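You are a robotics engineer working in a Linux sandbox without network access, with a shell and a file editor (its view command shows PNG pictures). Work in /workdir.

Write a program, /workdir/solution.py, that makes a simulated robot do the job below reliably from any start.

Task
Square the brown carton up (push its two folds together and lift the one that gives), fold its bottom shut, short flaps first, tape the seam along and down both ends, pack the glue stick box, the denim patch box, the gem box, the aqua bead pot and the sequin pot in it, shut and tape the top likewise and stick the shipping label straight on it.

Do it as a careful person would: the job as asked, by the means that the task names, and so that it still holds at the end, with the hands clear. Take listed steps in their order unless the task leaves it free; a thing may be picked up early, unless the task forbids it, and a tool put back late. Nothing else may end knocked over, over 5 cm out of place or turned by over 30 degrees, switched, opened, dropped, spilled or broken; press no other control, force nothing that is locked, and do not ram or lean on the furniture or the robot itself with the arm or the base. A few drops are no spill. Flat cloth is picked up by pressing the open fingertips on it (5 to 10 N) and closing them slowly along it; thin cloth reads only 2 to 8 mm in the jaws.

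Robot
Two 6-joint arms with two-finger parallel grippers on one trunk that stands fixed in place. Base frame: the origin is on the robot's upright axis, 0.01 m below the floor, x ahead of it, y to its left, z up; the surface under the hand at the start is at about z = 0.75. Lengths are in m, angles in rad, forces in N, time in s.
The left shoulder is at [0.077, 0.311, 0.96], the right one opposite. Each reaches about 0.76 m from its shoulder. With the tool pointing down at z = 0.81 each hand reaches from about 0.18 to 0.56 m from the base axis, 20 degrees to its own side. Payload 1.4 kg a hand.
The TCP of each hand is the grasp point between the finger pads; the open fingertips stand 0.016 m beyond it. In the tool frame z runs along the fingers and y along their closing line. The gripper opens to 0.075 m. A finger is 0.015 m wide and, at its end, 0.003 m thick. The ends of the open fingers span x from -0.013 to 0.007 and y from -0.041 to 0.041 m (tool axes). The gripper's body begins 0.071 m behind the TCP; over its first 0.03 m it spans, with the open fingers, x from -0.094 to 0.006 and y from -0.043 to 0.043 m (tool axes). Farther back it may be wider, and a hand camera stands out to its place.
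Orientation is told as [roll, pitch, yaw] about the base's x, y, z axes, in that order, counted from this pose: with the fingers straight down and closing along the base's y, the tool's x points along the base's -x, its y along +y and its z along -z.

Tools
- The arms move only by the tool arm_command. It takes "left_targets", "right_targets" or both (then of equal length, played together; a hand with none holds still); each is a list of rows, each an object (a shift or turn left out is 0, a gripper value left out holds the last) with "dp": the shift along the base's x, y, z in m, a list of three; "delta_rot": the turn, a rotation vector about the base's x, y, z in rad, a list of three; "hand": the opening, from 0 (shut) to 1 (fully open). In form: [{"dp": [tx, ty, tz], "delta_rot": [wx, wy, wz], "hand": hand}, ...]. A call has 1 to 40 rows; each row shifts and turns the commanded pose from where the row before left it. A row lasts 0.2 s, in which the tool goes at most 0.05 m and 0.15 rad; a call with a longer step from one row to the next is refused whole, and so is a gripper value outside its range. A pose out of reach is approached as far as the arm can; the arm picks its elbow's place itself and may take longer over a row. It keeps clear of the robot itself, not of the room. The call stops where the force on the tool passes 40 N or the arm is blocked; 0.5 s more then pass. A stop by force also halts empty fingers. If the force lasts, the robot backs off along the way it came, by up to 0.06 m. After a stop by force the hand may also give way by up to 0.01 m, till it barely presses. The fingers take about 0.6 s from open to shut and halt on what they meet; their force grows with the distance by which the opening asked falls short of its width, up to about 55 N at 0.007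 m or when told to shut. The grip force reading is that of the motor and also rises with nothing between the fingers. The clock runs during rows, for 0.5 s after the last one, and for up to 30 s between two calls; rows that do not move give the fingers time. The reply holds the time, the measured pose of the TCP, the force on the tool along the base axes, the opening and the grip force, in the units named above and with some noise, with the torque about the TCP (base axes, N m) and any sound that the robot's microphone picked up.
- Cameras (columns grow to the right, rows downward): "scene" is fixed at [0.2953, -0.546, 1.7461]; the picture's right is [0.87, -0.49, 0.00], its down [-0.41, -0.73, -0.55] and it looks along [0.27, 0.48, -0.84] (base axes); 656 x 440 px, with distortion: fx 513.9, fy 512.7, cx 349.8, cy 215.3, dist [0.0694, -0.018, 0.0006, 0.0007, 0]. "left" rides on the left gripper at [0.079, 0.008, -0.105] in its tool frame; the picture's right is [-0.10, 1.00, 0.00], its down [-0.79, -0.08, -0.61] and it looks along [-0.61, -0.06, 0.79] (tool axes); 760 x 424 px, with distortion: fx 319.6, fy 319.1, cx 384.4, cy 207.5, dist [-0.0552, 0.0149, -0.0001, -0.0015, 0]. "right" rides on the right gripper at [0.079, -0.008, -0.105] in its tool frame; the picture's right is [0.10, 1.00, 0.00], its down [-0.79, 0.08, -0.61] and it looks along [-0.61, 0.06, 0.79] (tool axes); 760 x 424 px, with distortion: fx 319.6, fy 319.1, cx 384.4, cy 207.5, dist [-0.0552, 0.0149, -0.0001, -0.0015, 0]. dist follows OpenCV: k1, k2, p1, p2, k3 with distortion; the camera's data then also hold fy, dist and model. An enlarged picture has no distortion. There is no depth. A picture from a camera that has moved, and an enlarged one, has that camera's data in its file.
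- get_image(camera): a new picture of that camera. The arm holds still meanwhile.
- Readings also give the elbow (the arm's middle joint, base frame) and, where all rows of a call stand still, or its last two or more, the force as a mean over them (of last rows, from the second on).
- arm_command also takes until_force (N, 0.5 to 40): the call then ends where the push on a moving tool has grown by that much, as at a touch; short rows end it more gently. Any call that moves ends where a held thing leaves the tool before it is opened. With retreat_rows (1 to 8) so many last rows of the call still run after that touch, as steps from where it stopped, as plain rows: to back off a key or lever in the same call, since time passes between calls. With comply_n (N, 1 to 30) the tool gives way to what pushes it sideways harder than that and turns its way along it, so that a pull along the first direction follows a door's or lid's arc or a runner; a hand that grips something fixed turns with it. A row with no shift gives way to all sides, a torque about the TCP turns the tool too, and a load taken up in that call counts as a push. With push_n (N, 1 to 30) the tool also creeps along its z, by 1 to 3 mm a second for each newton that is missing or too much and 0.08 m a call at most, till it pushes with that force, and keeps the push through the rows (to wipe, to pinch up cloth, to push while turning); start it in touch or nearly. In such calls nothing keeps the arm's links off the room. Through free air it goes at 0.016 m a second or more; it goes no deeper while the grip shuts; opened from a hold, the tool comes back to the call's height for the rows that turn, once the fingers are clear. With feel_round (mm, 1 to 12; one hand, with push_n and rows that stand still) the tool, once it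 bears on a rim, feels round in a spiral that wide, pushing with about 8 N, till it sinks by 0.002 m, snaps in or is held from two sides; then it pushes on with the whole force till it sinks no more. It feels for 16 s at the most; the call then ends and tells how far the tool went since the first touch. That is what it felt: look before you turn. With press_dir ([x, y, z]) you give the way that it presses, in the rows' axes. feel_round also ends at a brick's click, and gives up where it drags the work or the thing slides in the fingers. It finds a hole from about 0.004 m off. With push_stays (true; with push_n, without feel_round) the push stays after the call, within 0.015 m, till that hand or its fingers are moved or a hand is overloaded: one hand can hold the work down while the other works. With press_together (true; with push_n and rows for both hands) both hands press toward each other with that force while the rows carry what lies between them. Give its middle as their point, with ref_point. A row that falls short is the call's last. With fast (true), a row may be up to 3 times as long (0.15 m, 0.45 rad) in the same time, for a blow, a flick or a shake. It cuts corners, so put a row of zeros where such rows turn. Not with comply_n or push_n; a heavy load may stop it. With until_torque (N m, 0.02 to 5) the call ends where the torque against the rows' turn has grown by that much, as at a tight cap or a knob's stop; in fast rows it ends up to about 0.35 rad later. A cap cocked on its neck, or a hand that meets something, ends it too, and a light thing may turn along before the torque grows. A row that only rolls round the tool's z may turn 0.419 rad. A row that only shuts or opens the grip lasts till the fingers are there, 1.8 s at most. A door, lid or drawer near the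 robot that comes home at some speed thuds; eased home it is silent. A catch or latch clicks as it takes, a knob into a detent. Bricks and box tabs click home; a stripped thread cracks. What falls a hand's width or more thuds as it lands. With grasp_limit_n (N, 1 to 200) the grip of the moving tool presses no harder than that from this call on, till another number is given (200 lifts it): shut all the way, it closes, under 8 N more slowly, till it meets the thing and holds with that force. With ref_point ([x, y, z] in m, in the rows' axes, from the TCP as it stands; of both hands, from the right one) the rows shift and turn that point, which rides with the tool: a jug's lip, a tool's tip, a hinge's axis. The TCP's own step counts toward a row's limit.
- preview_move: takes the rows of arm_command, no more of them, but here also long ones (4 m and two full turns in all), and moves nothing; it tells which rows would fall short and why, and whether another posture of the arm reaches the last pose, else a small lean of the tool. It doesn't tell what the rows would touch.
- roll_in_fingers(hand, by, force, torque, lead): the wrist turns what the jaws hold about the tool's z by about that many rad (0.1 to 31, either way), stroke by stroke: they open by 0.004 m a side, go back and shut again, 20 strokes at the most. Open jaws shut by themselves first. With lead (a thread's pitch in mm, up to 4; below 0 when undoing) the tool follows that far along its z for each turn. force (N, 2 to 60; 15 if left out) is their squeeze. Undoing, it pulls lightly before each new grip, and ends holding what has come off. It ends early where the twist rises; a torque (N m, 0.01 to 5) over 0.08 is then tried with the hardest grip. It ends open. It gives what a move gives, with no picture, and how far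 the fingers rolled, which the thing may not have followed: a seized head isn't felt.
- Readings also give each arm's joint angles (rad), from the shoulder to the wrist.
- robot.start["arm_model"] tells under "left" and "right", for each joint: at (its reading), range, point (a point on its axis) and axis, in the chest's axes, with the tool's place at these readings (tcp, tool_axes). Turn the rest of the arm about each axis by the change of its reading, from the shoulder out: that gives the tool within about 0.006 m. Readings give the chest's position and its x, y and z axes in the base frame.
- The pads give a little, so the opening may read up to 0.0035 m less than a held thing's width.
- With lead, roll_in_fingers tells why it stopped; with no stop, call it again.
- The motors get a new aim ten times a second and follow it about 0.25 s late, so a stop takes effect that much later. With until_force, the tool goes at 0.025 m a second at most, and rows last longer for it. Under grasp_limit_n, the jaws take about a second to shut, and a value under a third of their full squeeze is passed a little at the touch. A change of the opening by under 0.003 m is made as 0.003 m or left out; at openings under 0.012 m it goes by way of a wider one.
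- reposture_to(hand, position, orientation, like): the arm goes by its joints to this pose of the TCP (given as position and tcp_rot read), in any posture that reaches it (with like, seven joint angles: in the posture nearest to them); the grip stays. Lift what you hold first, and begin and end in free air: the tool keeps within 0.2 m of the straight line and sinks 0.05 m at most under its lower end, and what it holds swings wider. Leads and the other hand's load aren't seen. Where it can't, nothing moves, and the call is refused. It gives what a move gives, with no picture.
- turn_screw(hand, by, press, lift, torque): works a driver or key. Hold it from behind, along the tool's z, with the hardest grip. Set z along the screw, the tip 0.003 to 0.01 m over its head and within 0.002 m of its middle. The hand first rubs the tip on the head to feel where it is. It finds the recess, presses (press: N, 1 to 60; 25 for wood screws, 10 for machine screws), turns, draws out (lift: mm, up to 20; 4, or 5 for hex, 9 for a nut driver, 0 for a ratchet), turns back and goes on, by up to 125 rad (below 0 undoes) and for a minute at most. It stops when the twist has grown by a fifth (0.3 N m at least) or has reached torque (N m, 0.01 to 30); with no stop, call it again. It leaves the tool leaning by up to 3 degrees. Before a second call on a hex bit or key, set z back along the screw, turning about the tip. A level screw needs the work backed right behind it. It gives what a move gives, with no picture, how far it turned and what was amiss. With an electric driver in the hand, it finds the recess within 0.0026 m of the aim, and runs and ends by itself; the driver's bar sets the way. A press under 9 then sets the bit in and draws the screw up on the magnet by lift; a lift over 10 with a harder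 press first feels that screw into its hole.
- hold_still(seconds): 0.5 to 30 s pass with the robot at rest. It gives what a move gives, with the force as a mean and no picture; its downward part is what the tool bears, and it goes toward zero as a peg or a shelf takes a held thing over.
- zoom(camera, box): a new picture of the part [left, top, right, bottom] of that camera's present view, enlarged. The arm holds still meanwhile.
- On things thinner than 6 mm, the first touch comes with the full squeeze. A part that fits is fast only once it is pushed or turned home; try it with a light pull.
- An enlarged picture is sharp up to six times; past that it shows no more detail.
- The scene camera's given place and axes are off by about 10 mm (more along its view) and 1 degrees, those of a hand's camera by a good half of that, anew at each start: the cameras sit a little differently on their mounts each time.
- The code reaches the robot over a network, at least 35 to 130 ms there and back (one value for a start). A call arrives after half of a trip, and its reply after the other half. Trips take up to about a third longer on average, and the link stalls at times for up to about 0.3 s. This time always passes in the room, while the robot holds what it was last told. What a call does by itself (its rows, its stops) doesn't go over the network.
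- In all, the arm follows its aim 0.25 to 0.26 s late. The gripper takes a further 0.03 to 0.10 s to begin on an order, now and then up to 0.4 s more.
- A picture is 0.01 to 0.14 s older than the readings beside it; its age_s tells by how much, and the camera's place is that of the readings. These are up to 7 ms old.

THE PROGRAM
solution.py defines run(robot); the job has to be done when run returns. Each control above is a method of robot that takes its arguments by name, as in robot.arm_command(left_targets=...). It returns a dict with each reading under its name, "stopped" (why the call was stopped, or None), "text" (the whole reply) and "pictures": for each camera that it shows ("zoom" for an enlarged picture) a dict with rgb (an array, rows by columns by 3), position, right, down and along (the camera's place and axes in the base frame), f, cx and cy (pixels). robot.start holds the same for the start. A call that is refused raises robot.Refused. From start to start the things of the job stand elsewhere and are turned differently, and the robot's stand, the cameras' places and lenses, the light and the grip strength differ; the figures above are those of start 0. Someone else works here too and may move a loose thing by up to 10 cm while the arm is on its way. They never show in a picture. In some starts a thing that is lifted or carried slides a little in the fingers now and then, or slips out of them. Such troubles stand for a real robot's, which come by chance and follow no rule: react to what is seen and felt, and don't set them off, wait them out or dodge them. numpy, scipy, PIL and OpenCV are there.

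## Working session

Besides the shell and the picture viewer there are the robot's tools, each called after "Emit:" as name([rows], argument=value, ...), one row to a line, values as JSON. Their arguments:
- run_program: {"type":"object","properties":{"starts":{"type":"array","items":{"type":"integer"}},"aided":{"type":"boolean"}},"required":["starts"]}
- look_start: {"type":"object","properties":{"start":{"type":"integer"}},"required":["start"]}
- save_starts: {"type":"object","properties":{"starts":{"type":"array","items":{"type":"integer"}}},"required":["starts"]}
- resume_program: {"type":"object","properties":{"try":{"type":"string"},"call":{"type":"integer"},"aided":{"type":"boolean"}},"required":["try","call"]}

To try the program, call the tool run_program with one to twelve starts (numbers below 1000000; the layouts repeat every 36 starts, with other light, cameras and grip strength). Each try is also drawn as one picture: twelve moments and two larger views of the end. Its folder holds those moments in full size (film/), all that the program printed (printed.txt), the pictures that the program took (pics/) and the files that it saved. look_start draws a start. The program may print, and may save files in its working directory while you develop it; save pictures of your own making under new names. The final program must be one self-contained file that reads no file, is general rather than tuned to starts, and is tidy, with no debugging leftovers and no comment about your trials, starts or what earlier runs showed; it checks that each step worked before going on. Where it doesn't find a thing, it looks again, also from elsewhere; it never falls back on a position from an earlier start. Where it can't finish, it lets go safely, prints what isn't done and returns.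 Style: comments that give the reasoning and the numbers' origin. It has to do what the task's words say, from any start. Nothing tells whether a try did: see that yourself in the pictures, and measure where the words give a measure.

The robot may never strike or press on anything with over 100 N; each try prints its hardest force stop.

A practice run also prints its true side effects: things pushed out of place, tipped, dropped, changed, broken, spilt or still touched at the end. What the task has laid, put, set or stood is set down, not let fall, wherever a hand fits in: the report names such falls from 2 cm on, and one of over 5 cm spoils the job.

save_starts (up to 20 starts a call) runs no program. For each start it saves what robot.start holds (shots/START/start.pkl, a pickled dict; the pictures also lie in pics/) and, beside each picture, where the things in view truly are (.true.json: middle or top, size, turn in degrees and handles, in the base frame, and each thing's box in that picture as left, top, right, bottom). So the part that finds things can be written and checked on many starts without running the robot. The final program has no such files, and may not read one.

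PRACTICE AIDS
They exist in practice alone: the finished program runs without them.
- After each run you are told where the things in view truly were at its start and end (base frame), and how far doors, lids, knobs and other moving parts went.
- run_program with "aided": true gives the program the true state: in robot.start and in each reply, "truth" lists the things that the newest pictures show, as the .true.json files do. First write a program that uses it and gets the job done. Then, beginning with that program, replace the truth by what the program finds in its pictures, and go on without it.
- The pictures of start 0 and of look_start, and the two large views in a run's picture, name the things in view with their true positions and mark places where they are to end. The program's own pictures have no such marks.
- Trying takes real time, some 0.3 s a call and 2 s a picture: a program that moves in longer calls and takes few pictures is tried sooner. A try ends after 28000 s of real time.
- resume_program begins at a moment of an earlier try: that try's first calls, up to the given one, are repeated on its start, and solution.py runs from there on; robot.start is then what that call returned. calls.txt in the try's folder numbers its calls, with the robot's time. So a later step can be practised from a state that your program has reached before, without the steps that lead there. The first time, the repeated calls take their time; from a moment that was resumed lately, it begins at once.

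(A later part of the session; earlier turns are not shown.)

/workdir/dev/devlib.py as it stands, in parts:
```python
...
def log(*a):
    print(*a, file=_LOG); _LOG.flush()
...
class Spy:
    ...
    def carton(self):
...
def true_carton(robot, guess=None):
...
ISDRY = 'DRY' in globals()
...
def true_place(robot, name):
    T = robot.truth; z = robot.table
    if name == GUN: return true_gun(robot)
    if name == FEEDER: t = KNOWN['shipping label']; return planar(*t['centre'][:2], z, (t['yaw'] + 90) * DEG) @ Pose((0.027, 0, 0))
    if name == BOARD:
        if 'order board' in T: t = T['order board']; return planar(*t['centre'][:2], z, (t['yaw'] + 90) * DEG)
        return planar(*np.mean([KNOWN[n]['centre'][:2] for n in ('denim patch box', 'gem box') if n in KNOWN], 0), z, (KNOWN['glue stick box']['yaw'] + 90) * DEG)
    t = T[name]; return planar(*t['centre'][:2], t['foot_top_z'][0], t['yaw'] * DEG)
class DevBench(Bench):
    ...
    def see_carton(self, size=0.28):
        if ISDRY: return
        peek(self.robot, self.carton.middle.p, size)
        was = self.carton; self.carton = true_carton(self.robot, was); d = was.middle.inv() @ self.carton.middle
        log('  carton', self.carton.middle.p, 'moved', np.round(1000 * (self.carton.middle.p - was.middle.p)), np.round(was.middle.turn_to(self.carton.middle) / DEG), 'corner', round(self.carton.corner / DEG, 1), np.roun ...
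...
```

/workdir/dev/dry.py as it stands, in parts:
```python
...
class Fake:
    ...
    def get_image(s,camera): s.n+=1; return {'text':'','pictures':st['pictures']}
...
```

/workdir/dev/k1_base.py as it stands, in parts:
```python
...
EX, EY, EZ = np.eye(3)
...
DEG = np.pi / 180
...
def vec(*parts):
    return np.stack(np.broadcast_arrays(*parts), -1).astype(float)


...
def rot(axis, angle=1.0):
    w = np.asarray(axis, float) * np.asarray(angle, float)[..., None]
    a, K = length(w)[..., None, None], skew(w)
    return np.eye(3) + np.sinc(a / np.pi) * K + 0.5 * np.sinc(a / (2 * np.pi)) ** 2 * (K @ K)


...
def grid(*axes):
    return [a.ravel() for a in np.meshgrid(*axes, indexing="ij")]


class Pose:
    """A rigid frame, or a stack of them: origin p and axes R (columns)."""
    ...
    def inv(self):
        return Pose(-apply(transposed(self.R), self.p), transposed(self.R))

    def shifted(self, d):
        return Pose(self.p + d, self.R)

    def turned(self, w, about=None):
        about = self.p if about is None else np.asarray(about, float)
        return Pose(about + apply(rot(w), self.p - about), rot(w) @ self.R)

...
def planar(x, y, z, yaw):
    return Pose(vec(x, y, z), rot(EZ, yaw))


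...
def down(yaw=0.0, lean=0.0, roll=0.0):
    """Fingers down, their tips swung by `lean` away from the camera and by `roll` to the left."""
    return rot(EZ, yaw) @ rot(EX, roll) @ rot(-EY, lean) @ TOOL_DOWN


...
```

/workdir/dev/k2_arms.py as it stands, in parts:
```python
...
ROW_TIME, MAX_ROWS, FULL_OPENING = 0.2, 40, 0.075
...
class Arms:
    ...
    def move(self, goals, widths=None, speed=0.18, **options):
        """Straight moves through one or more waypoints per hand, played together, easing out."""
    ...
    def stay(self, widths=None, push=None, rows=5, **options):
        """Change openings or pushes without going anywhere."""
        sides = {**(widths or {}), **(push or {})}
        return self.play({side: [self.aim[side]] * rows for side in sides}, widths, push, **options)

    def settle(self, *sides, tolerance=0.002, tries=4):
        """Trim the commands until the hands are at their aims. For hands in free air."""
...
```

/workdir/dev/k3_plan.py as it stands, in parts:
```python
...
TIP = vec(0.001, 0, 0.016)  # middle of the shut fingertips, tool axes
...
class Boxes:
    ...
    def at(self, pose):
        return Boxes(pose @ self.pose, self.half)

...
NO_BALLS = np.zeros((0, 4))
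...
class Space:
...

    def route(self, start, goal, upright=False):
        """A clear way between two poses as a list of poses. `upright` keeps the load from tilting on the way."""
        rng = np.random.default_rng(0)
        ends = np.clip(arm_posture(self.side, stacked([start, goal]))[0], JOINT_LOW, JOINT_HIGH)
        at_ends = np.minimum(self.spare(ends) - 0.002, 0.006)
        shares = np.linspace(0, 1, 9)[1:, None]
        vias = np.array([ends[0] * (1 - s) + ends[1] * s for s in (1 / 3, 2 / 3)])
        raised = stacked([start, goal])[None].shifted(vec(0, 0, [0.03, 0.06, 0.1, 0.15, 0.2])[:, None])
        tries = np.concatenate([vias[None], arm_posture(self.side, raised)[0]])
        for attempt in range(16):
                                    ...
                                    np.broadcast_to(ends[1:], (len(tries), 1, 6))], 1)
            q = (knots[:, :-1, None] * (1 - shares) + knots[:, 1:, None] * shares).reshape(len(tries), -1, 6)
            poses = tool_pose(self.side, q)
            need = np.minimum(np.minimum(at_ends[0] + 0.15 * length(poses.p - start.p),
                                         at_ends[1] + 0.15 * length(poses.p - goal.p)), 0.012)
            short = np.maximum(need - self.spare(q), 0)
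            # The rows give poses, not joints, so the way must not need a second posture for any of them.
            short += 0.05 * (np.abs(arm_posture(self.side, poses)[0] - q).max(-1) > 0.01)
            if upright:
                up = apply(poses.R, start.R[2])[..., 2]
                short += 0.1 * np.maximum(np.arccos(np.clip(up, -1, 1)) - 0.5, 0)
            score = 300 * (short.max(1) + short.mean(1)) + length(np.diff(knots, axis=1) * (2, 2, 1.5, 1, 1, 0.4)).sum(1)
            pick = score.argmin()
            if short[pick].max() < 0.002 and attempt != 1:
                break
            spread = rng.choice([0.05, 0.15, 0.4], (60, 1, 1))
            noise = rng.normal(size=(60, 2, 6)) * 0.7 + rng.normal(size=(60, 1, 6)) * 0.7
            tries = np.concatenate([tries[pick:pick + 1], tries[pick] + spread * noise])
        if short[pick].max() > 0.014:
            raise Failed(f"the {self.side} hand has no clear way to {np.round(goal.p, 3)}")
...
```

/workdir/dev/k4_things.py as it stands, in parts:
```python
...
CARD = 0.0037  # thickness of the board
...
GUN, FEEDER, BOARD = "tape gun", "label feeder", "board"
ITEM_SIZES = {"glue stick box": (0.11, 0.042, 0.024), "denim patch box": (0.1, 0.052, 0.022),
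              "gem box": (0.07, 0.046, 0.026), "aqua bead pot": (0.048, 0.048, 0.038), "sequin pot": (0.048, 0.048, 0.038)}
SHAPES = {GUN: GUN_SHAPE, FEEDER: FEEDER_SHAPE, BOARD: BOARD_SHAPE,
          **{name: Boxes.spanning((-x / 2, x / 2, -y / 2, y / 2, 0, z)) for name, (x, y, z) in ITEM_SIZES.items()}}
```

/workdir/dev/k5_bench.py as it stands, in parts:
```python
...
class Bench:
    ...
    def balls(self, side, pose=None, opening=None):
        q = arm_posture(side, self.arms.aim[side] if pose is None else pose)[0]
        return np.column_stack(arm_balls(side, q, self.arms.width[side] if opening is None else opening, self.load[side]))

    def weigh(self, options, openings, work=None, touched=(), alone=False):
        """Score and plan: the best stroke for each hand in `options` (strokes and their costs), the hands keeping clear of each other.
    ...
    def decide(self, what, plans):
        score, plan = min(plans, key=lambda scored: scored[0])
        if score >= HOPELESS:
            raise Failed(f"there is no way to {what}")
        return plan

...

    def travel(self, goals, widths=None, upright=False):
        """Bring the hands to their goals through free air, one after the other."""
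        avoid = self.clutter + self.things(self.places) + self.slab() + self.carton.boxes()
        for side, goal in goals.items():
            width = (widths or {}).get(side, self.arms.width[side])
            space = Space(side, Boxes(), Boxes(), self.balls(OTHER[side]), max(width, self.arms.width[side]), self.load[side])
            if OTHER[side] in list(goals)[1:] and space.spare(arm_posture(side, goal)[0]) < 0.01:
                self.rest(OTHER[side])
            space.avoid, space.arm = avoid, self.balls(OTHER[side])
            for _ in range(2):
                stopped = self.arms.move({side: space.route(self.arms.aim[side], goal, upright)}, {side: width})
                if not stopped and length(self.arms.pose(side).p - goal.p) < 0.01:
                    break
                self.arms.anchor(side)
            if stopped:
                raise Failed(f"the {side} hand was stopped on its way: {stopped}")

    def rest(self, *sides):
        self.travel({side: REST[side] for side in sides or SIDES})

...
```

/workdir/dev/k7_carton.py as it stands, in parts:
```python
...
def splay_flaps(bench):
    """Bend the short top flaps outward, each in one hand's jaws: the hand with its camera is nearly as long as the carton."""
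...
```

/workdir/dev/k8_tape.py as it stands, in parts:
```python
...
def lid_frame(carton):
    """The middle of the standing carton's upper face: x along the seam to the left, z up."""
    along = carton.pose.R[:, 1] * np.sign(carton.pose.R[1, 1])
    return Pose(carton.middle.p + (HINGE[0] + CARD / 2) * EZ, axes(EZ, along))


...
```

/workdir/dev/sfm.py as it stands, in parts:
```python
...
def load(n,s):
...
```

```bash
cd /workdir && cat > dev/k9_pack.py <<'E'


# ----------------------------------------------------------------------------
# Packing
# ----------------------------------------------------------------------------
ITEM_GRIP = 12.0
# Two rows along the carton. The fingers' roots leave no room to set anything nearer to a long wall.
SLOTS = {"glue stick box": (0.05, 0.037), "denim patch box": (0.059, -0.033), "gem box": (-0.057, 0.036),
         "aqua bead pot": (-0.086, -0.034), "sequin pot": (-0.027, -0.034)}


def plan_packing(bench, name):
    long, wide, high = ITEM_SIZES[name]
    lid = lid_frame(bench.carton)
    floor = lid.shifted((bench.table + 2 * CARD - lid.p[2]) * EZ)
    turn, lean, roll, along = grid(np.arange(0, 360, 15 if long == wide else 180) * DEG, np.arange(-20, 41, 5) * DEG,
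                                   np.arange(-18, 19, 3) * DEG, np.unique(np.linspace(-1, 1, 5) * max(long / 2 - 0.025, 0)))
    grip = Pose(vec(along, 0, max(0.02, high - 0.012)), down(0, lean))
    opening = min(wide + 0.026, FULL_OPENING)
    raised = np.maximum(TIP[2] + 0.002 + opening / 2 * np.abs(np.sin(roll)) - grip.p[:, 2], 0)
    pick = bench.places[name] @ Pose(vec(0, 0, raised), rot(EZ, turn)) @ grip.turned(roll[:, None] * EX)
    x, y = SLOTS[name]
    entry = floor @ planar(along - 0.09 * np.sin(lean), 0, 0.19, np.pi) @ grip
    put = floor @ planar(x, 0.3 * y, raised, np.pi) @ grip
    steps = [pick.shifted(0.05 * EZ), pick, entry, entry.shifted(-0.1 * EZ), put.shifted(0.045 * EZ), put]
    strokes = Pose(np.stack([step.p for step in steps], 1), np.stack([step.R for step in steps], 1))
    cost = (roll / 0.2) ** 2 + (along / 0.04) ** 2 + lean**2
    return bench.weigh({LEFT: (strokes, cost)}, {LEFT: opening - 0.02}, touched=(name, BOARD), alone=True), floor


def pack_item(bench, name):
    arms, wide = bench.arms, ITEM_SIZES[name][1]
    scored, floor = plan_packing(bench, name)
    stroke = bench.decide(f"pack the {name}", [scored])[LEFT]
    y = SLOTS[name][1]
    inside = [stroke[3], *stroke[4:].shifted(0.7 * y * floor.R[:, 1]).turned(3 * DEG * np.sign(y) * floor.R[:, 0])]
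    bench.travel({LEFT: stroke[0]}, {LEFT: min(wide + 0.026, FULL_OPENING)})
    arms.move({LEFT: stroke[1].shifted(0.025 * EZ)}, speed=0.06)
    arms.settle(LEFT)
    arms.move({LEFT: stroke[1]}, speed=0.05)
    arms.stay({LEFT: 0}, rows=1, grasp_limit_n=ITEM_GRIP)
    bench.load[LEFT] = SHAPES[name].at(stroke[1].inv() @ bench.places.pop(name)).balls()
    arms.move({LEFT: stroke[0]}, speed=0.06)
    bench.travel({LEFT: stroke[2]}, upright=True)
    arms.move({LEFT: inside[:-1]}, speed=0.06)
    arms.settle(LEFT, tolerance=0.003, tries=2)
    arms.move({LEFT: inside[-1]}, speed=0.04)
    arms.stay({LEFT: wide + 0.008}, rows=1)
    bench.load[LEFT] = NO_BALLS
    arms.move({LEFT: inside[1::-1] + [stroke[2]]}, speed=0.08)
E
cat > dev/e8.py <<'E'
def experiment(robot, A):
    b=DevBench(robot,A)
    splay_flaps(b); b.rest(); b.see_carton()
    for n in ITEM_SIZES:
        b.places[n]=true_place(robot,n)
        pack_item(b,n)
        if not ISDRY:
            robot.get_image(camera=LEFT); b.carton=true_carton(robot,b.carton); lid=lid_frame(b.carton)
            log('  items',[(k[:4],np.round(1000*(lid.inv()@robot.truth[k]['centre'])),robot.truth[k].get('tilt')) for k in ITEM_SIZES if k not in b.places])
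E
dev/B tp.py,e8.py 28 049 308
```

```text
resume 049_start28 308
> bend the flaps out scores [0.2]
>     left margin 0.23 z[-0.01  0.02 -1.  ] cam[-0.78 -0.63 -0.  ] -> z[ 0.27 -0.34 -0.9 ] cam[-0.78 -0.63 -0.  ]
>     right margin 0.22 z[ 0.4   0.3  -0.87] cam[-0.67 -0.55 -0.5 ] -> z[ 0.15  0.61 -0.78] cam[-0.81 -0.37 -0.45]
> pack the glue stick box scores [5.9]
>     left margin 0.14 z[ 0.23 -0.54 -0.81] cam[-0.05  0.82 -0.57] -> z[ 0.37 -0.44 -0.82] cam[-0.52  0.63 -0.57]
> pack the denim patch box scores [5.41]
>     left margin 0.31 z[ 0.06 -0.42 -0.91] cam[-0.13  0.9  -0.42] -> z[ 0.27 -0.33 -0.91] cam[-0.58  0.7  -0.42]
> pack the gem box scores [0.3]
>     left margin 0.31 z[ 0.07 -0.42 -0.91] cam[-0.16  0.89 -0.42] -> z[ 0.27 -0.33 -0.91] cam[-0.58  0.7  -0.42]
> pack the aqua bead pot scores [0.72]
>     left margin 0.41 z[ 0.58  0.27 -0.77] cam[-0.69 -0.32 -0.64] -> z[ 0.41 -0.5  -0.77] cam[-0.49  0.59 -0.64]
> pack the sequin pot scores [9.83]
>     left margin 0.27 z[ 0.07 -0.42 -0.91] cam[-0.16  0.89 -0.42] -> z[ 0.27 -0.33 -0.91] cam[-0.58  0.7  -0.42]
dry calls 60 worst margin (np.float64(0.04), 16, 'left', array([0.518, 0.148, 1.003]))
```

```bash
cd /workdir && python3 - <<'E'
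s=open('dev/k9_pack.py').read()
s=s.replace('''    entry = floor @ planar(along - 0.09 * np.sin(lean), 0, 0.19, np.pi) @ grip
''','''    # On the way in, hand and camera keep to the middle; up there the arm reaches only with a leaning hand.
    entry = [floor @ Pose(vec(-0.09 * np.sin(a), 0, z), down(np.pi, a)) for a, z in ((np.maximum(lean, 0.55), 0.215), (np.maximum(lean, 0.2), 0.11))]
''').replace("entry, entry.shifted(-0.1 * EZ),","*entry,")
open('dev/k9_pack.py','w').write(s)
E
dev/B tp.py,e8.py 28 049 308
```

```text
resume 049_start28 308
['bench.travel({LEFT: stroke[2]}, upright=True)', 'stopped = self.arms.move({side: space.route(self.arms.aim[side], goal, upright)}, {side: width})', 'raise Failed(f"the {self.side} hand has no clear way to {np.round(goal.p, 3)}")', 'Failed: the left hand has no clear way to [ 0.444 -0.061  0.97 ]']
> bend the flaps out scores [0.2]
>     left margin 0.23 z[-0.01  0.02 -1.  ] cam[-0.78 -0.63 -0.  ] -> z[ 0.27 -0.34 -0.9 ] cam[-0.78 -0.63 -0.  ]
>     right margin 0.22 z[ 0.4   0.3  -0.87] cam[-0.67 -0.55 -0.5 ] -> z[ 0.15  0.61 -0.78] cam[-0.81 -0.37 -0.45]
> pack the glue stick box scores [1.43]
>     left margin 0.16 z[ 0.17 -0.06 -0.98] cam[ 0.16 -0.98  0.09] -> z[-0.06  0.07 -1.  ] cam[-0.63  0.77  0.09]
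dry calls 15 worst margin (np.float64(0.05), 2, 'left', array([0.351, 0.134, 0.996]))
```

```bash
cd /workdir && python3 - <<'E'
import re
s=open('dev/k3_plan.py').read()
s=s.replace("def route(self, start, goal, upright=False):","def route(self, start, goal):").replace(" `upright` keeps the load from tilting on the way.","")
s=s[:s.index("            if upright:")]+s[s.index("            score = 300"):]
open('dev/k3_plan.py','w').write(s)
s=open('dev/k5_bench.py').read()
s=s.replace(", upright=False","").replace(", upright)",")")
open('dev/k5_bench.py','w').write(s)
s=open('dev/k9_pack.py').read()
s=s.replace(", upright=True","")
open('dev/k9_pack.py','w').write(s)
E
dev/B tp.py,e8.py 28 049 308
```

```text
resume 049_start28 308
> bend the flaps out scores [0.2]
>     left margin 0.23 z[-0.01  0.02 -1.  ] cam[-0.78 -0.63 -0.  ] -> z[ 0.27 -0.34 -0.9 ] cam[-0.78 -0.63 -0.  ]
>     right margin 0.22 z[ 0.4   0.3  -0.87] cam[-0.67 -0.55 -0.5 ] -> z[ 0.15  0.61 -0.78] cam[-0.81 -0.37 -0.45]
> pack the glue stick box scores [1.43]
>     left margin 0.16 z[ 0.17 -0.06 -0.98] cam[ 0.16 -0.98  0.09] -> z[-0.06  0.07 -1.  ] cam[-0.63  0.77  0.09]
> pack the denim patch box scores [1.06]
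>     left margin 0.17 z[-0.01  0.09 -1.  ] cam[-0.14  0.99  0.09] -> z[-0.06  0.07 -1.  ] cam[-0.63  0.77  0.09]
> pack the gem box scores [0.3]
>     left margin 0.53 z[ 0.07 -0.42 -0.91] cam[-0.16  0.89 -0.42] -> z[ 0.27 -0.33 -0.91] cam[-0.58  0.7  -0.42]
> pack the aqua bead pot scores [0.72]
>     left margin 0.41 z[ 0.58  0.27 -0.77] cam[-0.69 -0.32 -0.64] -> z[ 0.41 -0.5  -0.77] cam[-0.49  0.59 -0.64]
> pack the sequin pot scores [0.07]
>     left margin 0.27 z[ 0.17  0.03 -0.98] cam[-0.97 -0.17 -0.17] -> z[ 0.11 -0.13 -0.98] cam[-0.63  0.76 -0.17]
dry calls 60 worst margin (np.float64(0.038), 26, 'left', array([0.542, 0.21 , 0.983]))
```

Emit:
resume_program(try="049_start28", call=308, aided=true)

```text
start 28: the program ran to its end; ended at 986 s after 96 calls; force stops 0; side effects: none; picture: runs/051_start28/film.png
truly, at the start (base frame, m): brown carton middle [0.493, 0.022, 0.75], turned -91.0 degrees; glue stick box middle [0.617, 0.331, 0.768], turned -80.0 degrees; brown carton inside top [0.449, 0.023, 0.836], turned -91.0 degrees; denim patch box middle [0.538, 0.317, 0.767], turned -80.0 degrees; gem box middle [0.458, 0.303, 0.769], turned -80.0 degrees; aqua bead pot middle [0.373, 0.334, 0.775], turned -80.0 degrees; sequin pot middle [0.389, 0.245, 0.775], turned -80.0 degrees; shipping label middle [0.673, -0.267, 0.823], turned -87.0 degrees; brown carton back bottom flap middle [0.396, -0.145, 0.76], turned to 0.0 degrees (shut 90.0, open 0.0); brown carton front bottom flap middle [0.4, 0.024, 0.75], turned to 0.0 degrees (shut 90.0, open 0.0); brown carton right bottom flap middle [0.399, -0.181, 0.753], turned to -0.0 degrees (shut 90.0, open 0.0); brown carton left bottom flap middle [0.404, 0.059, 0.757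], turned to 0.0 degrees (shut 90.0, open 0.0); brown carton back wall middle [0.49, -0.147, 0.76], turned to 178.0 degrees (shut 90.0, open 0.0); brown carton right wall middle [0.489, -0.183, 0.753], turned to 2.0 degrees (shut 90.0, open 0.0); brown carton left wall middle [0.494, 0.057, 0.757], turned to 2.0 degrees (shut 90.0, open 0.0); brown carton back top flap middle [0.583, -0.15, 0.76], turned to 0.0 degrees (shut 90.0, open 0.0)
truly, at the end (base frame, m): brown carton middle [0.48, 0.037, 0.8], turned -49.0 degrees; gem box middle [0.424, -0.087, 0.768], turned -48.0 degrees; aqua bead pot middle [0.5, -0.061, 0.774], turned -92.0 degrees; shipping label middle [0.673, -0.267, 0.823], turned -87.0 degrees; brown carton back top flap middle [0.348, -0.075, 0.894], turned to 1.0 degrees (shut 90.0, open 0.0); brown carton front top flap middle [0.48, 0.037, 0.894], turned to 0.1 degrees (shut 90.0, open 0.0); brown carton right top flap middle [0.504, -0.124, 0.887], turned to -21.9 degrees (shut 90.0, open 0.0); brown carton right wall middle [0.493, -0.111, 0.8], turned to 90.8 degrees (shut 90.0, open 0.0); brown carton back wall middle [0.347, -0.075, 0.8], turned to 89.2 degrees (shut 90.0, open 0.0); brown carton left top flap middle [0.323, 0.086, 0.887], turned to -22.7 degrees (shut 90.0, open 0.0); brown carton right bottom flap middle [0.466, -0.078, 0.753], turned to 89.8 degrees (shut 90.0, open 0.0); brown carton back bottom flap middle [0.38, -0.047, 0.75], turned to 90.1 degrees (shut 90.0, open 0.0); brown carton front bottom flap middle [0.448, 0.008, 0.75], turned to 90.0 degrees (shut 90.0, open 0.0); brown carton left wall middle [0.334, 0.073, 0.8], turned to 90.8 degrees (shut 90.0, open 0.0); red tape gun middle [0.388, -0.503, 0.777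], turned -108.0 degrees; label feeder middle [0.699, -0.266, 0.785], turned -87.0 degrees
truly, parts that move: brown carton back bottom flap turns from 90 (shut) to 0 (open) degrees: 0 at the start, 0 to 90.1 on the way, 90.1 at the end; brown carton front bottom flap turns from 90 (shut) to 0 (open) degrees: 0 at the start, 0 to 90 on the way, 90 at the end; brown carton right bottom flap turns from 90 (shut) to 0 (open) degrees: -0 at the start, -0 to 89.8 on the way, 89.8 at the end; brown carton left bottom flap turns from 90 (shut) to 0 (open) degrees: 0 at the start, 0 to 89.8 on the way, 89.8 at the end; brown carton back wall turns from 90 (shut) to 0 (open) degrees: 178 at the start, 89.2 to 178 on the way, 89.2 at the end; brown carton right wall turns from 90 (shut) to 0 (open) degrees: 2 at the start, 2 to 90.8 on the way, 90.8 at the end; brown carton left wall turns from 90 (shut) to 0 (open) degrees: 2 at the start, 2 to 90.8 on the way, 90.8 at the end; brown carton back top flap turns from 90 (shut) to 0 (open) degrees: 0 at the start, 0 to 1.1 on the way, 1 at the end
```

```bash
cd /workdir && N=80 W=200 dev/L "" 3 520 | sed -E 's/ (bb|fb|lb|rb)=90//g; s/ t90//; s/W=90.8//'
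```

```text
runs/051_start28
#334 | L[0.359 -0.018 0.778] e[-2 -2 0] r[0 0 0] F[0 1 3] w49.5 C[0.477, 0.034, 0.8] y-50 lt=-23 
#335 | L[0.442 -0.054 0.966] e[0 1 -4] r[0 0 -1] F[11 -9 4] w49.5 C[0.477, 0.034, 0.8] y-50 lt=-23 rt=-22 
 items [('glue', array([59., 40., -86.]), 0)]
> pack the denim patch box scores [1.64]
> left margin 0.22 z[-0.01 0.09 -1. ] cam[-0.14 0.99 0.09] -> z[-0.06 0.07 -1. ] cam[-0.64 0.76 0.09]
#337 | L[0.541 0.304 0.823] e[-2 4 -3] r[0 1 0] F[-1 0 4] w74.6 C[0.477, 0.034, 0.8] y-50 lt=-23 
#338 | L[0.54 0.304 0.798] e[-2 4 -3] r[0 1 0] F[1 -1 3] w74.6
#339 | L[0.542 0.304 0.797] e[0 4 -4] r[0 0 0] F[3 1 1] w74.6
#340 | L[0.542 0.298 0.797] e[-1 -3 -4] r[0 0 0] F[-2 1 -2] w74.6
#341 | L[0.544 0.299 0.806] e[1 -1 5] r[0 0 0] F[0 0 -4] w74.6
#342 | L[0.54 0.298 0.803] e[-2 -2 2] r[0 0 0] F[10 -2 -2] w74.6
#343 | L[0.539 0.298 0.774] e[-3 -2 -2] r[0 1 0] F[-3 0 3] w74.6
#344 | L[0.542 0.298 0.774] e[-1 -2 -2] r[0 0 -1] F[-1 0 3] w51.5
#345 | L[0.541 0.298 0.824] e[-1 -3 -2] r[0 0 0] F[0 0 -5] w51.5
#346 | L[0.434 -0.056 0.964] e[-6 0 -7] r[1 1 0] F[12 -9 4] w51.2 C[0.477, 0.034, 0.8] y-50 lt=-23 rt=-22 
#347 | L[0.412 0.026 0.817] e[-1 -1 -4] r[0 1 0] F[-14 10 -1] w51.2 C[0.477, 0.034, 0.8] y-50 lt=-23 
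#348 | L[0.411 0.028 0.816] e[-2 1 -4] r[0 1 0] F[4 -4 -3] w51.2
#349 | L[0.413 0.027 0.822] e[0 0 2] r[0 0 0] F[5 -6 -3] w51.2
#350 | L[0.414 0.027 0.778] e[1 0 3] r[0 -1 0] F[-4 2 4] w51.2
#351 | L[0.413 0.028 0.775] e[0 1 0] r[0 0 0] F[-4 2 3] w60.1 C[0.478, 0.036, 0.8] y-49 lt=-23 
#352 | L[0.438 -0.057 0.967] e[-2 -1 -3] r[0 0 0] F[11 -10 5] w60.1 C[0.479, 0.037, 0.8] y-49 lt=-23 rt=-22 
 items [('glue', array([59., 41., -86.]), 0), ('deni', array([58., -36., -87.]), 0)]
> pack the gem box scores [0.31]
> left margin 0.57 z[0.07 -0.42 -0.91] cam[-0.16 0.89 -0.42] -> z[0.28 -0.32 -0.91] cam[-0.6 0.68 -0.42]
#354 | L[0.452 0.315 0.825] e[-5 6 -1] r[0 1 0] F[0 0 3] w71.9 C[0.479, 0.037, 0.8] y-49 lt=-23 
#355 | L[0.455 0.315 0.8 ] e[-3 6 -1] r[0 0 0] F[1 0 4] w71.9
#356 | L[0.455 0.308 0.799] e[-2 -1 -2] r[0 0 -1] F[-3 0 2] w71.9
#357 | L[0.455 0.308 0.799] e[-2 -1 -2] r[0 1 0] F[-1 0 2] w71.9
#358 | L[0.458 0.308 0.799] e[0 -1 -2] r[0 0 1] F[-4 0 -2] w71.9
#359 | L[0.456 0.308 0.776] e[-1 -1 0] r[0 0 1] F[1 0 3] w71.9
#360 | L[0.457 0.309 0.775] e[0 0 -1] r[0 0 1] F[0 0 3] w45.2
#361 | L[0.456 0.308 0.825] e[-1 -1 -1] r[0 1 1] F[0 1 -5] w45.2
#362 | L[0.434 -0.056 0.965] e[-9 -1 -5] r[1 1 -1] F[10 -10 4] w45.2 C[0.479, 0.037, 0.8] y-49 lt=-23 rt=-22 
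#363 repo t=909.1 | L[0.437 -0.058 0.969] e[1 -3 3] r[-1 -1 0] F[-1 1 -1] w45.2
#364 | L[0.441 -0.054 0.969] e[-2 0 -1] r[0 0 0] F[-5 3 -3] w45.2 C[0.479, 0.037, 0.8] y-49 lt=-23 rt=-22 
#365 | L[0.415 -0.078 0.813] e[-5 4 -7] r[1 1 0] F[-1 3 2] w45.2 C[0.479, 0.037, 0.8] y-49 rt=-22 
#366 | L[0.419 -0.083 0.819] e[0 -2 -2] r[0 0 0] F[-6 8 -1] w45.2 C[0.479, 0.037, 0.8] y-49 rt=-22 
#367 | L[0.416 -0.082 0.774] e[-3 0 -2] r[0 1 0] F[1 0 4] w45.2 C[0.479, 0.037, 0.8] y-49 rt=-22 
#368 | L[0.418 -0.084 0.774] e[-1 -2 -1] r[0 0 0] F[1 0 4] w54.1 C[0.478, 0.035, 0.8] y-49 rt=-22 
#369 | L[0.446 -0.052 0.969] e[3 2 -1] r[0 0 0] F[0 -2 -4] w54.1 C[0.478, 0.035, 0.8] y-49 lt=-23 rt=-22 
 items [('glue', array([59., 40., -86.]), 0), ('deni', array([58., -35., -87.]), 0), ('gem ', array([-58., 37., -85.]), 0)]
> pack the aqua bead pot scores [0.87]
> left margin 0.53 z[0.53 -0.37 -0.77] cam[-0.63 0.44 -0.64] -> z[0.42 -0.49 -0.77] cam[-0.5 0.58 -0.64]
#371 | L[0.367 0.334 0.829] e[-6 -1 -3] r[0 1 0] F[1 0 4] w74.2 C[0.478, 0.035, 0.8] y-49 lt=-23 
#372 | L[0.371 0.336 0.805] e[-2 1 -2] r[0 0 0] F[2 -1 5] w74.2
#373 | L[0.372 0.335 0.805] e[-1 0 -2] r[0 0 0] F[-1 -2 3] w74.2
#374 | L[0.372 0.335 0.805] e[-1 0 -2] r[0 0 0] F[-2 -2 -2] w74.2
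#375 | L[0.373 0.336 0.781] e[0 1 -1] r[0 0 0] F[0 0 4] w74.2
#376 | L[0.374 0.335 0.78 ] e[1 0 -2] r[0 0 0] F[0 0 4] w45.9
#377 | L[0.37 0.334 0.829] e[-3 -1 -3] r[0 1 0] F[0 -1 -6] w45.9
#378 | L[0.438 -0.067 0.959] e[-11 -2 -11] r[1 2 -1] F[10 -10 2] w45.9 C[0.478, 0.035, 0.8] y-49 lt=-23 rt=-22 
#379 repo t=940.3 | L[0.44 -0.069 0.963] e[0 -3 2] r[-1 -1 0] F[4 -4 2] w45.9
#380 | L[0.447 -0.063 0.962] e[-1 1 -8] r[1 1 0] F[1 -2 -5] w45.9
#381 | L[0.491 -0.06 0.819] e[-2 4 -7] r[1 1 0] F[-10 8 1] w45.9 C[0.478, 0.035, 0.8] y-49 rt=-22 
#382 | L[0.494 -0.06 0.821] e[2 4 -6] r[1 0 0] F[-6 5 -2] w45.9
#383 | L[0.494 -0.064 0.827] e[2 0 1] r[0 -1 0] F[2 0 -5] w45.9
#384 | L[0.491 -0.063 0.781] e[-2 1 -1] r[1 0 0] F[0 0 4] w45.9
#385 | L[0.492 -0.063 0.781] e[-1 1 0] r[1 0 0] F[1 0 3] w56.1
#386 | L[0.447 -0.066 0.969] e[-2 -1 -1] r[0 0 0] F[0 0 -4] w56.1 C[0.479, 0.035, 0.8] y-49 lt=-23 rt=-22 
 items [('glue', array([59., 40., -86.]), 0), ('deni', array([57., -35., -87.]), 0), ('gem ', array([-58., 37., -85.]), 0), ('aqua', array([-88., -39., -79.]), 0)]
> pack the sequin pot scores [0.06]
> left margin 0.33 z[0.17 0.03 -0.98] cam[-0.97 -0.17 -0.17] -> z[0.11 -0.13 -0.98] cam[-0.64 0.75 -0.17]
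#388 | L[0.384 0.248 0.831] e[-5 2 -1] r[0 1 0] F[0 0 3] w73.9 C[0.479, 0.035, 0.8] y-49 lt=-23 
#389 | L[0.387 0.247 0.805] e[-2 1 -2] r[0 1 1] F[0 0 3] w73.9
#390 | L[0.388 0.246 0.804] e[-1 0 -3] r[0 0 0] F[4 0 1] w73.9
#391 | L[0.388 0.247 0.804] e[-1 1 -3] r[0 0 0] F[3 -1 -2] w73.9
#392 | L[0.39 0.246 0.808] e[1 0 1] r[0 0 0] F[2 0 -4] w73.9
#393 | L[0.388 0.246 0.783] e[-1 0 1] r[0 0 0] F[1 0 4] w73.9
#394 | L[0.388 0.246 0.783] e[-1 0 1] r[0 0 0] F[0 0 4] w47.2
#395 | L[0.389 0.248 0.832] e[0 2 0] r[0 0 0] F[-1 0 -5] w47.2
#396 | L[0.432 -0.058 0.964] e[-11 -2 -6] r[1 2 -1] F[9 -10 4] w46.9 C[0.479, 0.035, 0.8] y-49 lt=-23 rt=-22 
#397 repo t=973.4 | L[0.435 -0.059 0.964] e[1 -2 -2] r[0 0 0] F[-3 2 -2] w46.9
#398 | L[0.445 -0.054 0.964] e[2 2 -6] r[0 1 0] F[7 -6 1] w46.9 C[0.479, 0.035, 0.8] y-49 lt=-23 rt=-22 
#399 | L[0.451 -0.016 0.822] e[-4 2 -4] r[0 1 0] F[-14 10 0] w46.9 C[0.479, 0.035, 0.8] y-49 rt=-22 
#400 | L[0.457 -0.019 0.827] e[2 0 0] r[0 0 0] F[-13 10 0] w46.9
#401 | L[0.455 -0.016 0.781] e[0 2 0] r[1 0 0] F[2 -3 5] w46.9 C[0.479, 0.035, 0.8] y-49 
#402 | L[0.456 -0.017 0.779] e[0 2 -2] r[1 0 0] F[1 -2 4] w55.8 C[0.48, 0.036, 0.8] y-49 
#403 | L[0.442 -0.055 0.966] e[-1 1 -4] r[1 0 0] F[11 -9 4] w55.8 C[0.48, 0.037, 0.8] y-49 lt=-23 rt=-22 
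 items [('glue', array([59., 41., -86.]), 0), ('deni', array([57., -35., -87.]), 0), ('gem ', array([-58., 37., -85.]), 0), ('aqua', array([-88., -38., -79.]), 0), ('sequ', array([-24., -38., -80
real time 207
```

View /workdir/dev/m.png

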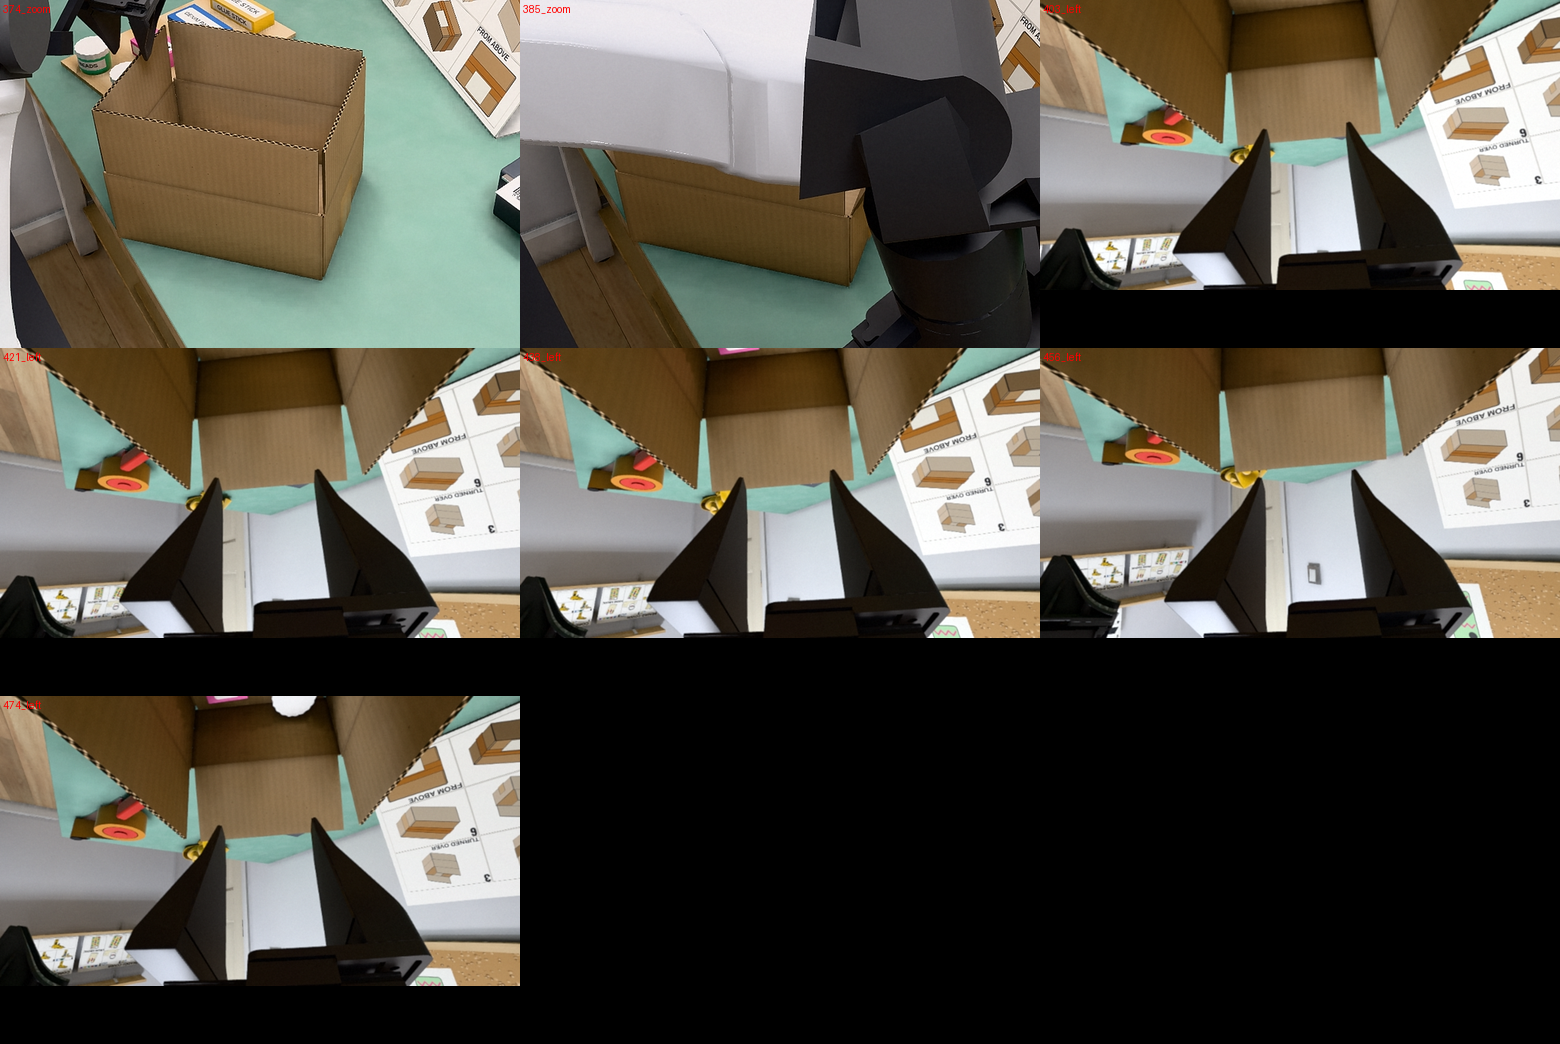

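```bash
cd /workdir
for n in 040 041 044 046 047; do echo == $n; sed -n '/^def experiment/,$p' runs/${n}_start28/solution.py 2>/dev/null | head -14 | cut -c1-260; grep -E "cmd" runs/${n}_start28/log.txt | sed -E 's/ +/ /g; s/C\[.*//; s/axis \[[^]]*\]//' | cut -c1-100 | head -16; done
```

```text
== 040
def experiment(robot, A):
    b=DevBench(robot,A)
    lid=lid_frame(b.carton); H=LONG/2+CARD; r=ROLLER_RADIUS; E=H+r
    A.point[RIGHT]=TAPING_GRIP.inv()@ROLLER
    def go(x,z,lean,fx=0,fz=0,speed=0.03):
        s=A.move({RIGHT:lid@gun_on_lid(x,z,lean*DEG)@TAPING_GRIP},speed=speed,push={RIGHT:lid.R@(fx,0,fz)})
        g=lid.inv()@A.pose(RIGHT)@TAPING_GRIP.inv(); log('   roller',np.round(1000*(g@ROLLER)),'axis',g.R[:,2])
    go(-E-0.012,-0.05,40)
    go(-E-0.004,-0.05,40,7)
    go(-E-0.004,-0.03,40,7,2)
    go(-E-0.004,-0.005,40,7,2)
    go(-H-r*.7-0.003,r*.7+0.003,25,5,-3)
    go(-H+0.005,r+0.004,10,2,-8)
    hand_peek(robot,A,LEFT,lid@(-H,0,0),0.12)
== 041
def experiment(robot, A):
    b,lid,go=setup(robot,A)
    go(-H+0.006,r+0.02,10); A.settle(RIGHT)
    go(-H+0.006,r,10)
    for f in (1,2,3,5): go(-H+0.006,r,10,0,-f)
    hand_peek(robot,A,LEFT,lid@(-H,0,0),0.12)
    for x in (-0.1,-0.08,-0.06,-0.04): go(x,r,10,2,-5)
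    hand_peek(robot,A,LEFT,lid@(-0.06,0,0),0.12)
    b.see_carton(0.2)
    for x,f in ((-0.03,3),(-0.02,2),(-0.01,1)): go(x,r,10,0.4*f,-f)
    b.see_carton(0.2)
> cmd -118 32 10 0 0 roller [-119. 2. 29.]  lean 10 None 
> cmd -118 12 10 0 0 roller [-118. 2. 13.]  lean 10 None 
> cmd -118 12 10 0 -1 roller [-118. -0. 13.]  lean 10 None 
> cmd -118 12 10 0 -2 roller [-118. -0. 13.]  lean 10 None 
> cmd -118 12 10 0 -3 roller [-118. -1. 14.]  lean 10 rip 
> cmd -118 12 10 0 -5 roller [-117. -2. 15.]  lean 10 None 
> cmd -100 12 10 2 -5 roller [-83. 4. 14.]  lean 12 rip 
> cmd -80 12 10 2 -5 roller [-63. 5. 14.]  lean 12 rip 
> cmd -60 12 10 2 -5 roller [-42. 6. 13.]  lean 12 rip 
> cmd -40 12 10 2 -5 roller [-23. 5. 13.]  lean 12 rip 
> cmd -30 12 10 1.2000000000000002 -3 roller [-14. 6. 13.]  lean 12 None 
> cmd -20 12 10 0.8 -2 roller [-9. 4. 12.]  lean 12 None 
> cmd -10 12 10 0.4 -1 roller [-3. 2. 12.]  lean 12 None 
== 044
def experiment(robot, A):
    b,lid,go=setup(robot,A)
    go(E,0.05,0,speed=0.1); go(0.02,0.05,20,speed=0.1)
    st=Pose(lid@np.array([(0.1,-0.11,0.04),(0.1,-0.11,-0.04),(0.135,-0.015,-0.04),(0.15,-0.04,-0.04),(0.15,-0.04,0.04)]),ATTITUDES[:,None])@Pose(-TIP)
    p=b.choose('push',{LEFT:(st,tilt(ATTITUDES)**2+10*np.maximum(overhang(ATTITUDES,lid.R[:,1])+0.1,0))},{LEFT:0})[LEFT]
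    b.travel({LEFT:p[0]},{LEFT:0}); A.move({LEFT:p[1:]},speed=0.06)
    if ISDRY: b.carton=b.carton.changed(b.carton.pose.turned(0.5*EZ,lid@(-0.05,0,0)))
    b.see_carton(); b.rest(LEFT)
    robot.saved=robot.state_fn(); b,lid,go=setup(robot,A)
    G=lid@gun_on_lid(vec(E,E,E+0.012),vec(0.015,-0.065,-0.065),vec(-43,-43,-20)*DEG)@TAPING_GRIP
    p=b.decide('pin',[pin_plan(b,lid,G)])
    log('>',lid.inv()@p[LEFT][1]@TIP)
    go(E,0.03,-40,speed=0.1)
    b.travel({LEFT:p[LEFT][0]},{LEFT:0}); A.move({LEFT:p[LEFT][1]},speed=0.05); A.stay(push={LEFT:-12*EZ})
> cmd 136 50 0 0 0 roller [130. 4. 41.]  lean -1 None 
> cmd 20 50 20 0 0 roller [12. 2. 44.]  lean 20 None 
> cmd 136 30 -40 0 0 roller [136. 3. 25.]  lean -41 None 
== 046
def experiment(robot, A):
    b,lid,go=setup(robot,A)
    pin=A.aim[LEFT]
    def inspect():
        go(E+0.03,0.04,-12,speed=0.1); go(-0.05,0.05,20,speed=0.1)
        A.stay(push={LEFT:ZERO},rows=2); A.move({LEFT:pin.shifted(0.04*EZ)})
        look_from(b,LEFT,lid@(H,0,-0.03),lid.R@(1,-0.3,0.3)); hand_peek(robot,A,LEFT,lid@(H,0,-0.04),0.15)
    inspect()
    b.travel({LEFT:pin.shifted(0.04*EZ)},{LEFT:0}); A.move({LEFT:pin.shifted(lid.R@(-0.01,0.003,0))},speed=0.05); A.stay(push={LEFT:-12*EZ})
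    go(E+0.01,0.04,-45,speed=0.1); go(E+0.008,-0.014,-48); go(E,-0.014,-48)
    for z in (-0.014,-0.022,-0.03,-0.038,-0.046,-0.054,-0.062,-0.07,-0.08): go(E,z,-48,-4.5)
    go(E+0.01,-0.08,-48)
    inspect()
> cmd 166 40 -12 0 0 roller [166. 4. 38.]  lean -12 None 
> cmd -50 50 20 0 0 roller [-53. 2. 44.]  lean 20 None 
> cmd 146 40 -45 0 0 roller [145. 0. 39.]  lean -45 None 
> cmd 144 -14 -48 0 0 roller [145. -1. 40.]  lean -44 None 
> cmd 136 -14 -48 0 0 roller [134. -6. 52.]  lean -47 None 
> cmd 136 -14 -48 -4.5 0 roller [96. 0. 26.]  lean -54 None 
> cmd 136 -22 -48 -4.5 0 roller [95. 1. 18.]  lean -54 None 
> cmd 136 -30 -48 -4.5 0 roller [94. 1. 13.]  lean -54 None 
> cmd 136 -38 -48 -4.5 0 roller [91. -0. 14.]  lean -55 None 
> cmd 136 -46 -48 -4.5 0 roller [87. -1. 14.]  lean -56 None 
> cmd 136 -54 -48 -4.5 0 roller [84. -2. 15.]  lean -57 rip 
> cmd 136 -62 -48 -4.5 0 roller [82. -3. 16.]  lean -58 rip 
> cmd 136 -70 -48 -4.5 0 roller [79. -5. 16.]  lean -59 None 
> cmd 136 -80 -48 -4.5 0 roller [76. -7. 16.]  lean -61 None 
> cmd 146 -80 -48 0 0 roller [167. -36. -32.]  lean -46 rip 
> cmd 166 40 -12 0 0 roller [180. -25. 76.]  lean -10 snap 
== 047
def experiment(robot, A):
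    b=DevBench(robot,A)
    if not ISDRY:
        rep=A.reply; A.resync(RIGHT)
        A.reply=robot.reposture_to(hand=RIGHT,position=rep['right_position'],orientation=rep['right_tcp_rot'],like=rep['right_joint angles'])
    else: A.sent[RIGHT]=robot._r.P[RIGHT]
    A.move({RIGHT:A.aim[RIGHT].shifted((0,-0.05,0))}); A.move({RIGHT:A.aim[RIGHT].shifted((-0.02,0.03,0.03))})
    b.rest(LEFT)
    put_gun(b,planar(0.39,-0.45,robot.table,-110*DEG)@Pose((0.085,0.027,0)))
    robot.get_image(camera=RIGHT); log('gun',true_gun(robot).p-b.places[GUN].p,(true_gun(robot).yaw-b.places[GUN].yaw)/DEG)
    b.rest(RIGHT); b.see_carton()
    for k,x in enumerate((0.44,0.42)):
        carry_pinched(b,Pose((x,-0.04,0),rot(EY,k*np.pi/2)@standing(0,0,0,BOTTOM).R)); b.see_carton(0.3)
    carry_by_flap(b,[(standing(0.41,-0.05,y*DEG,TOP),0) for y in range(0,360,15)],TOP); b.see_carton(0.3)
```

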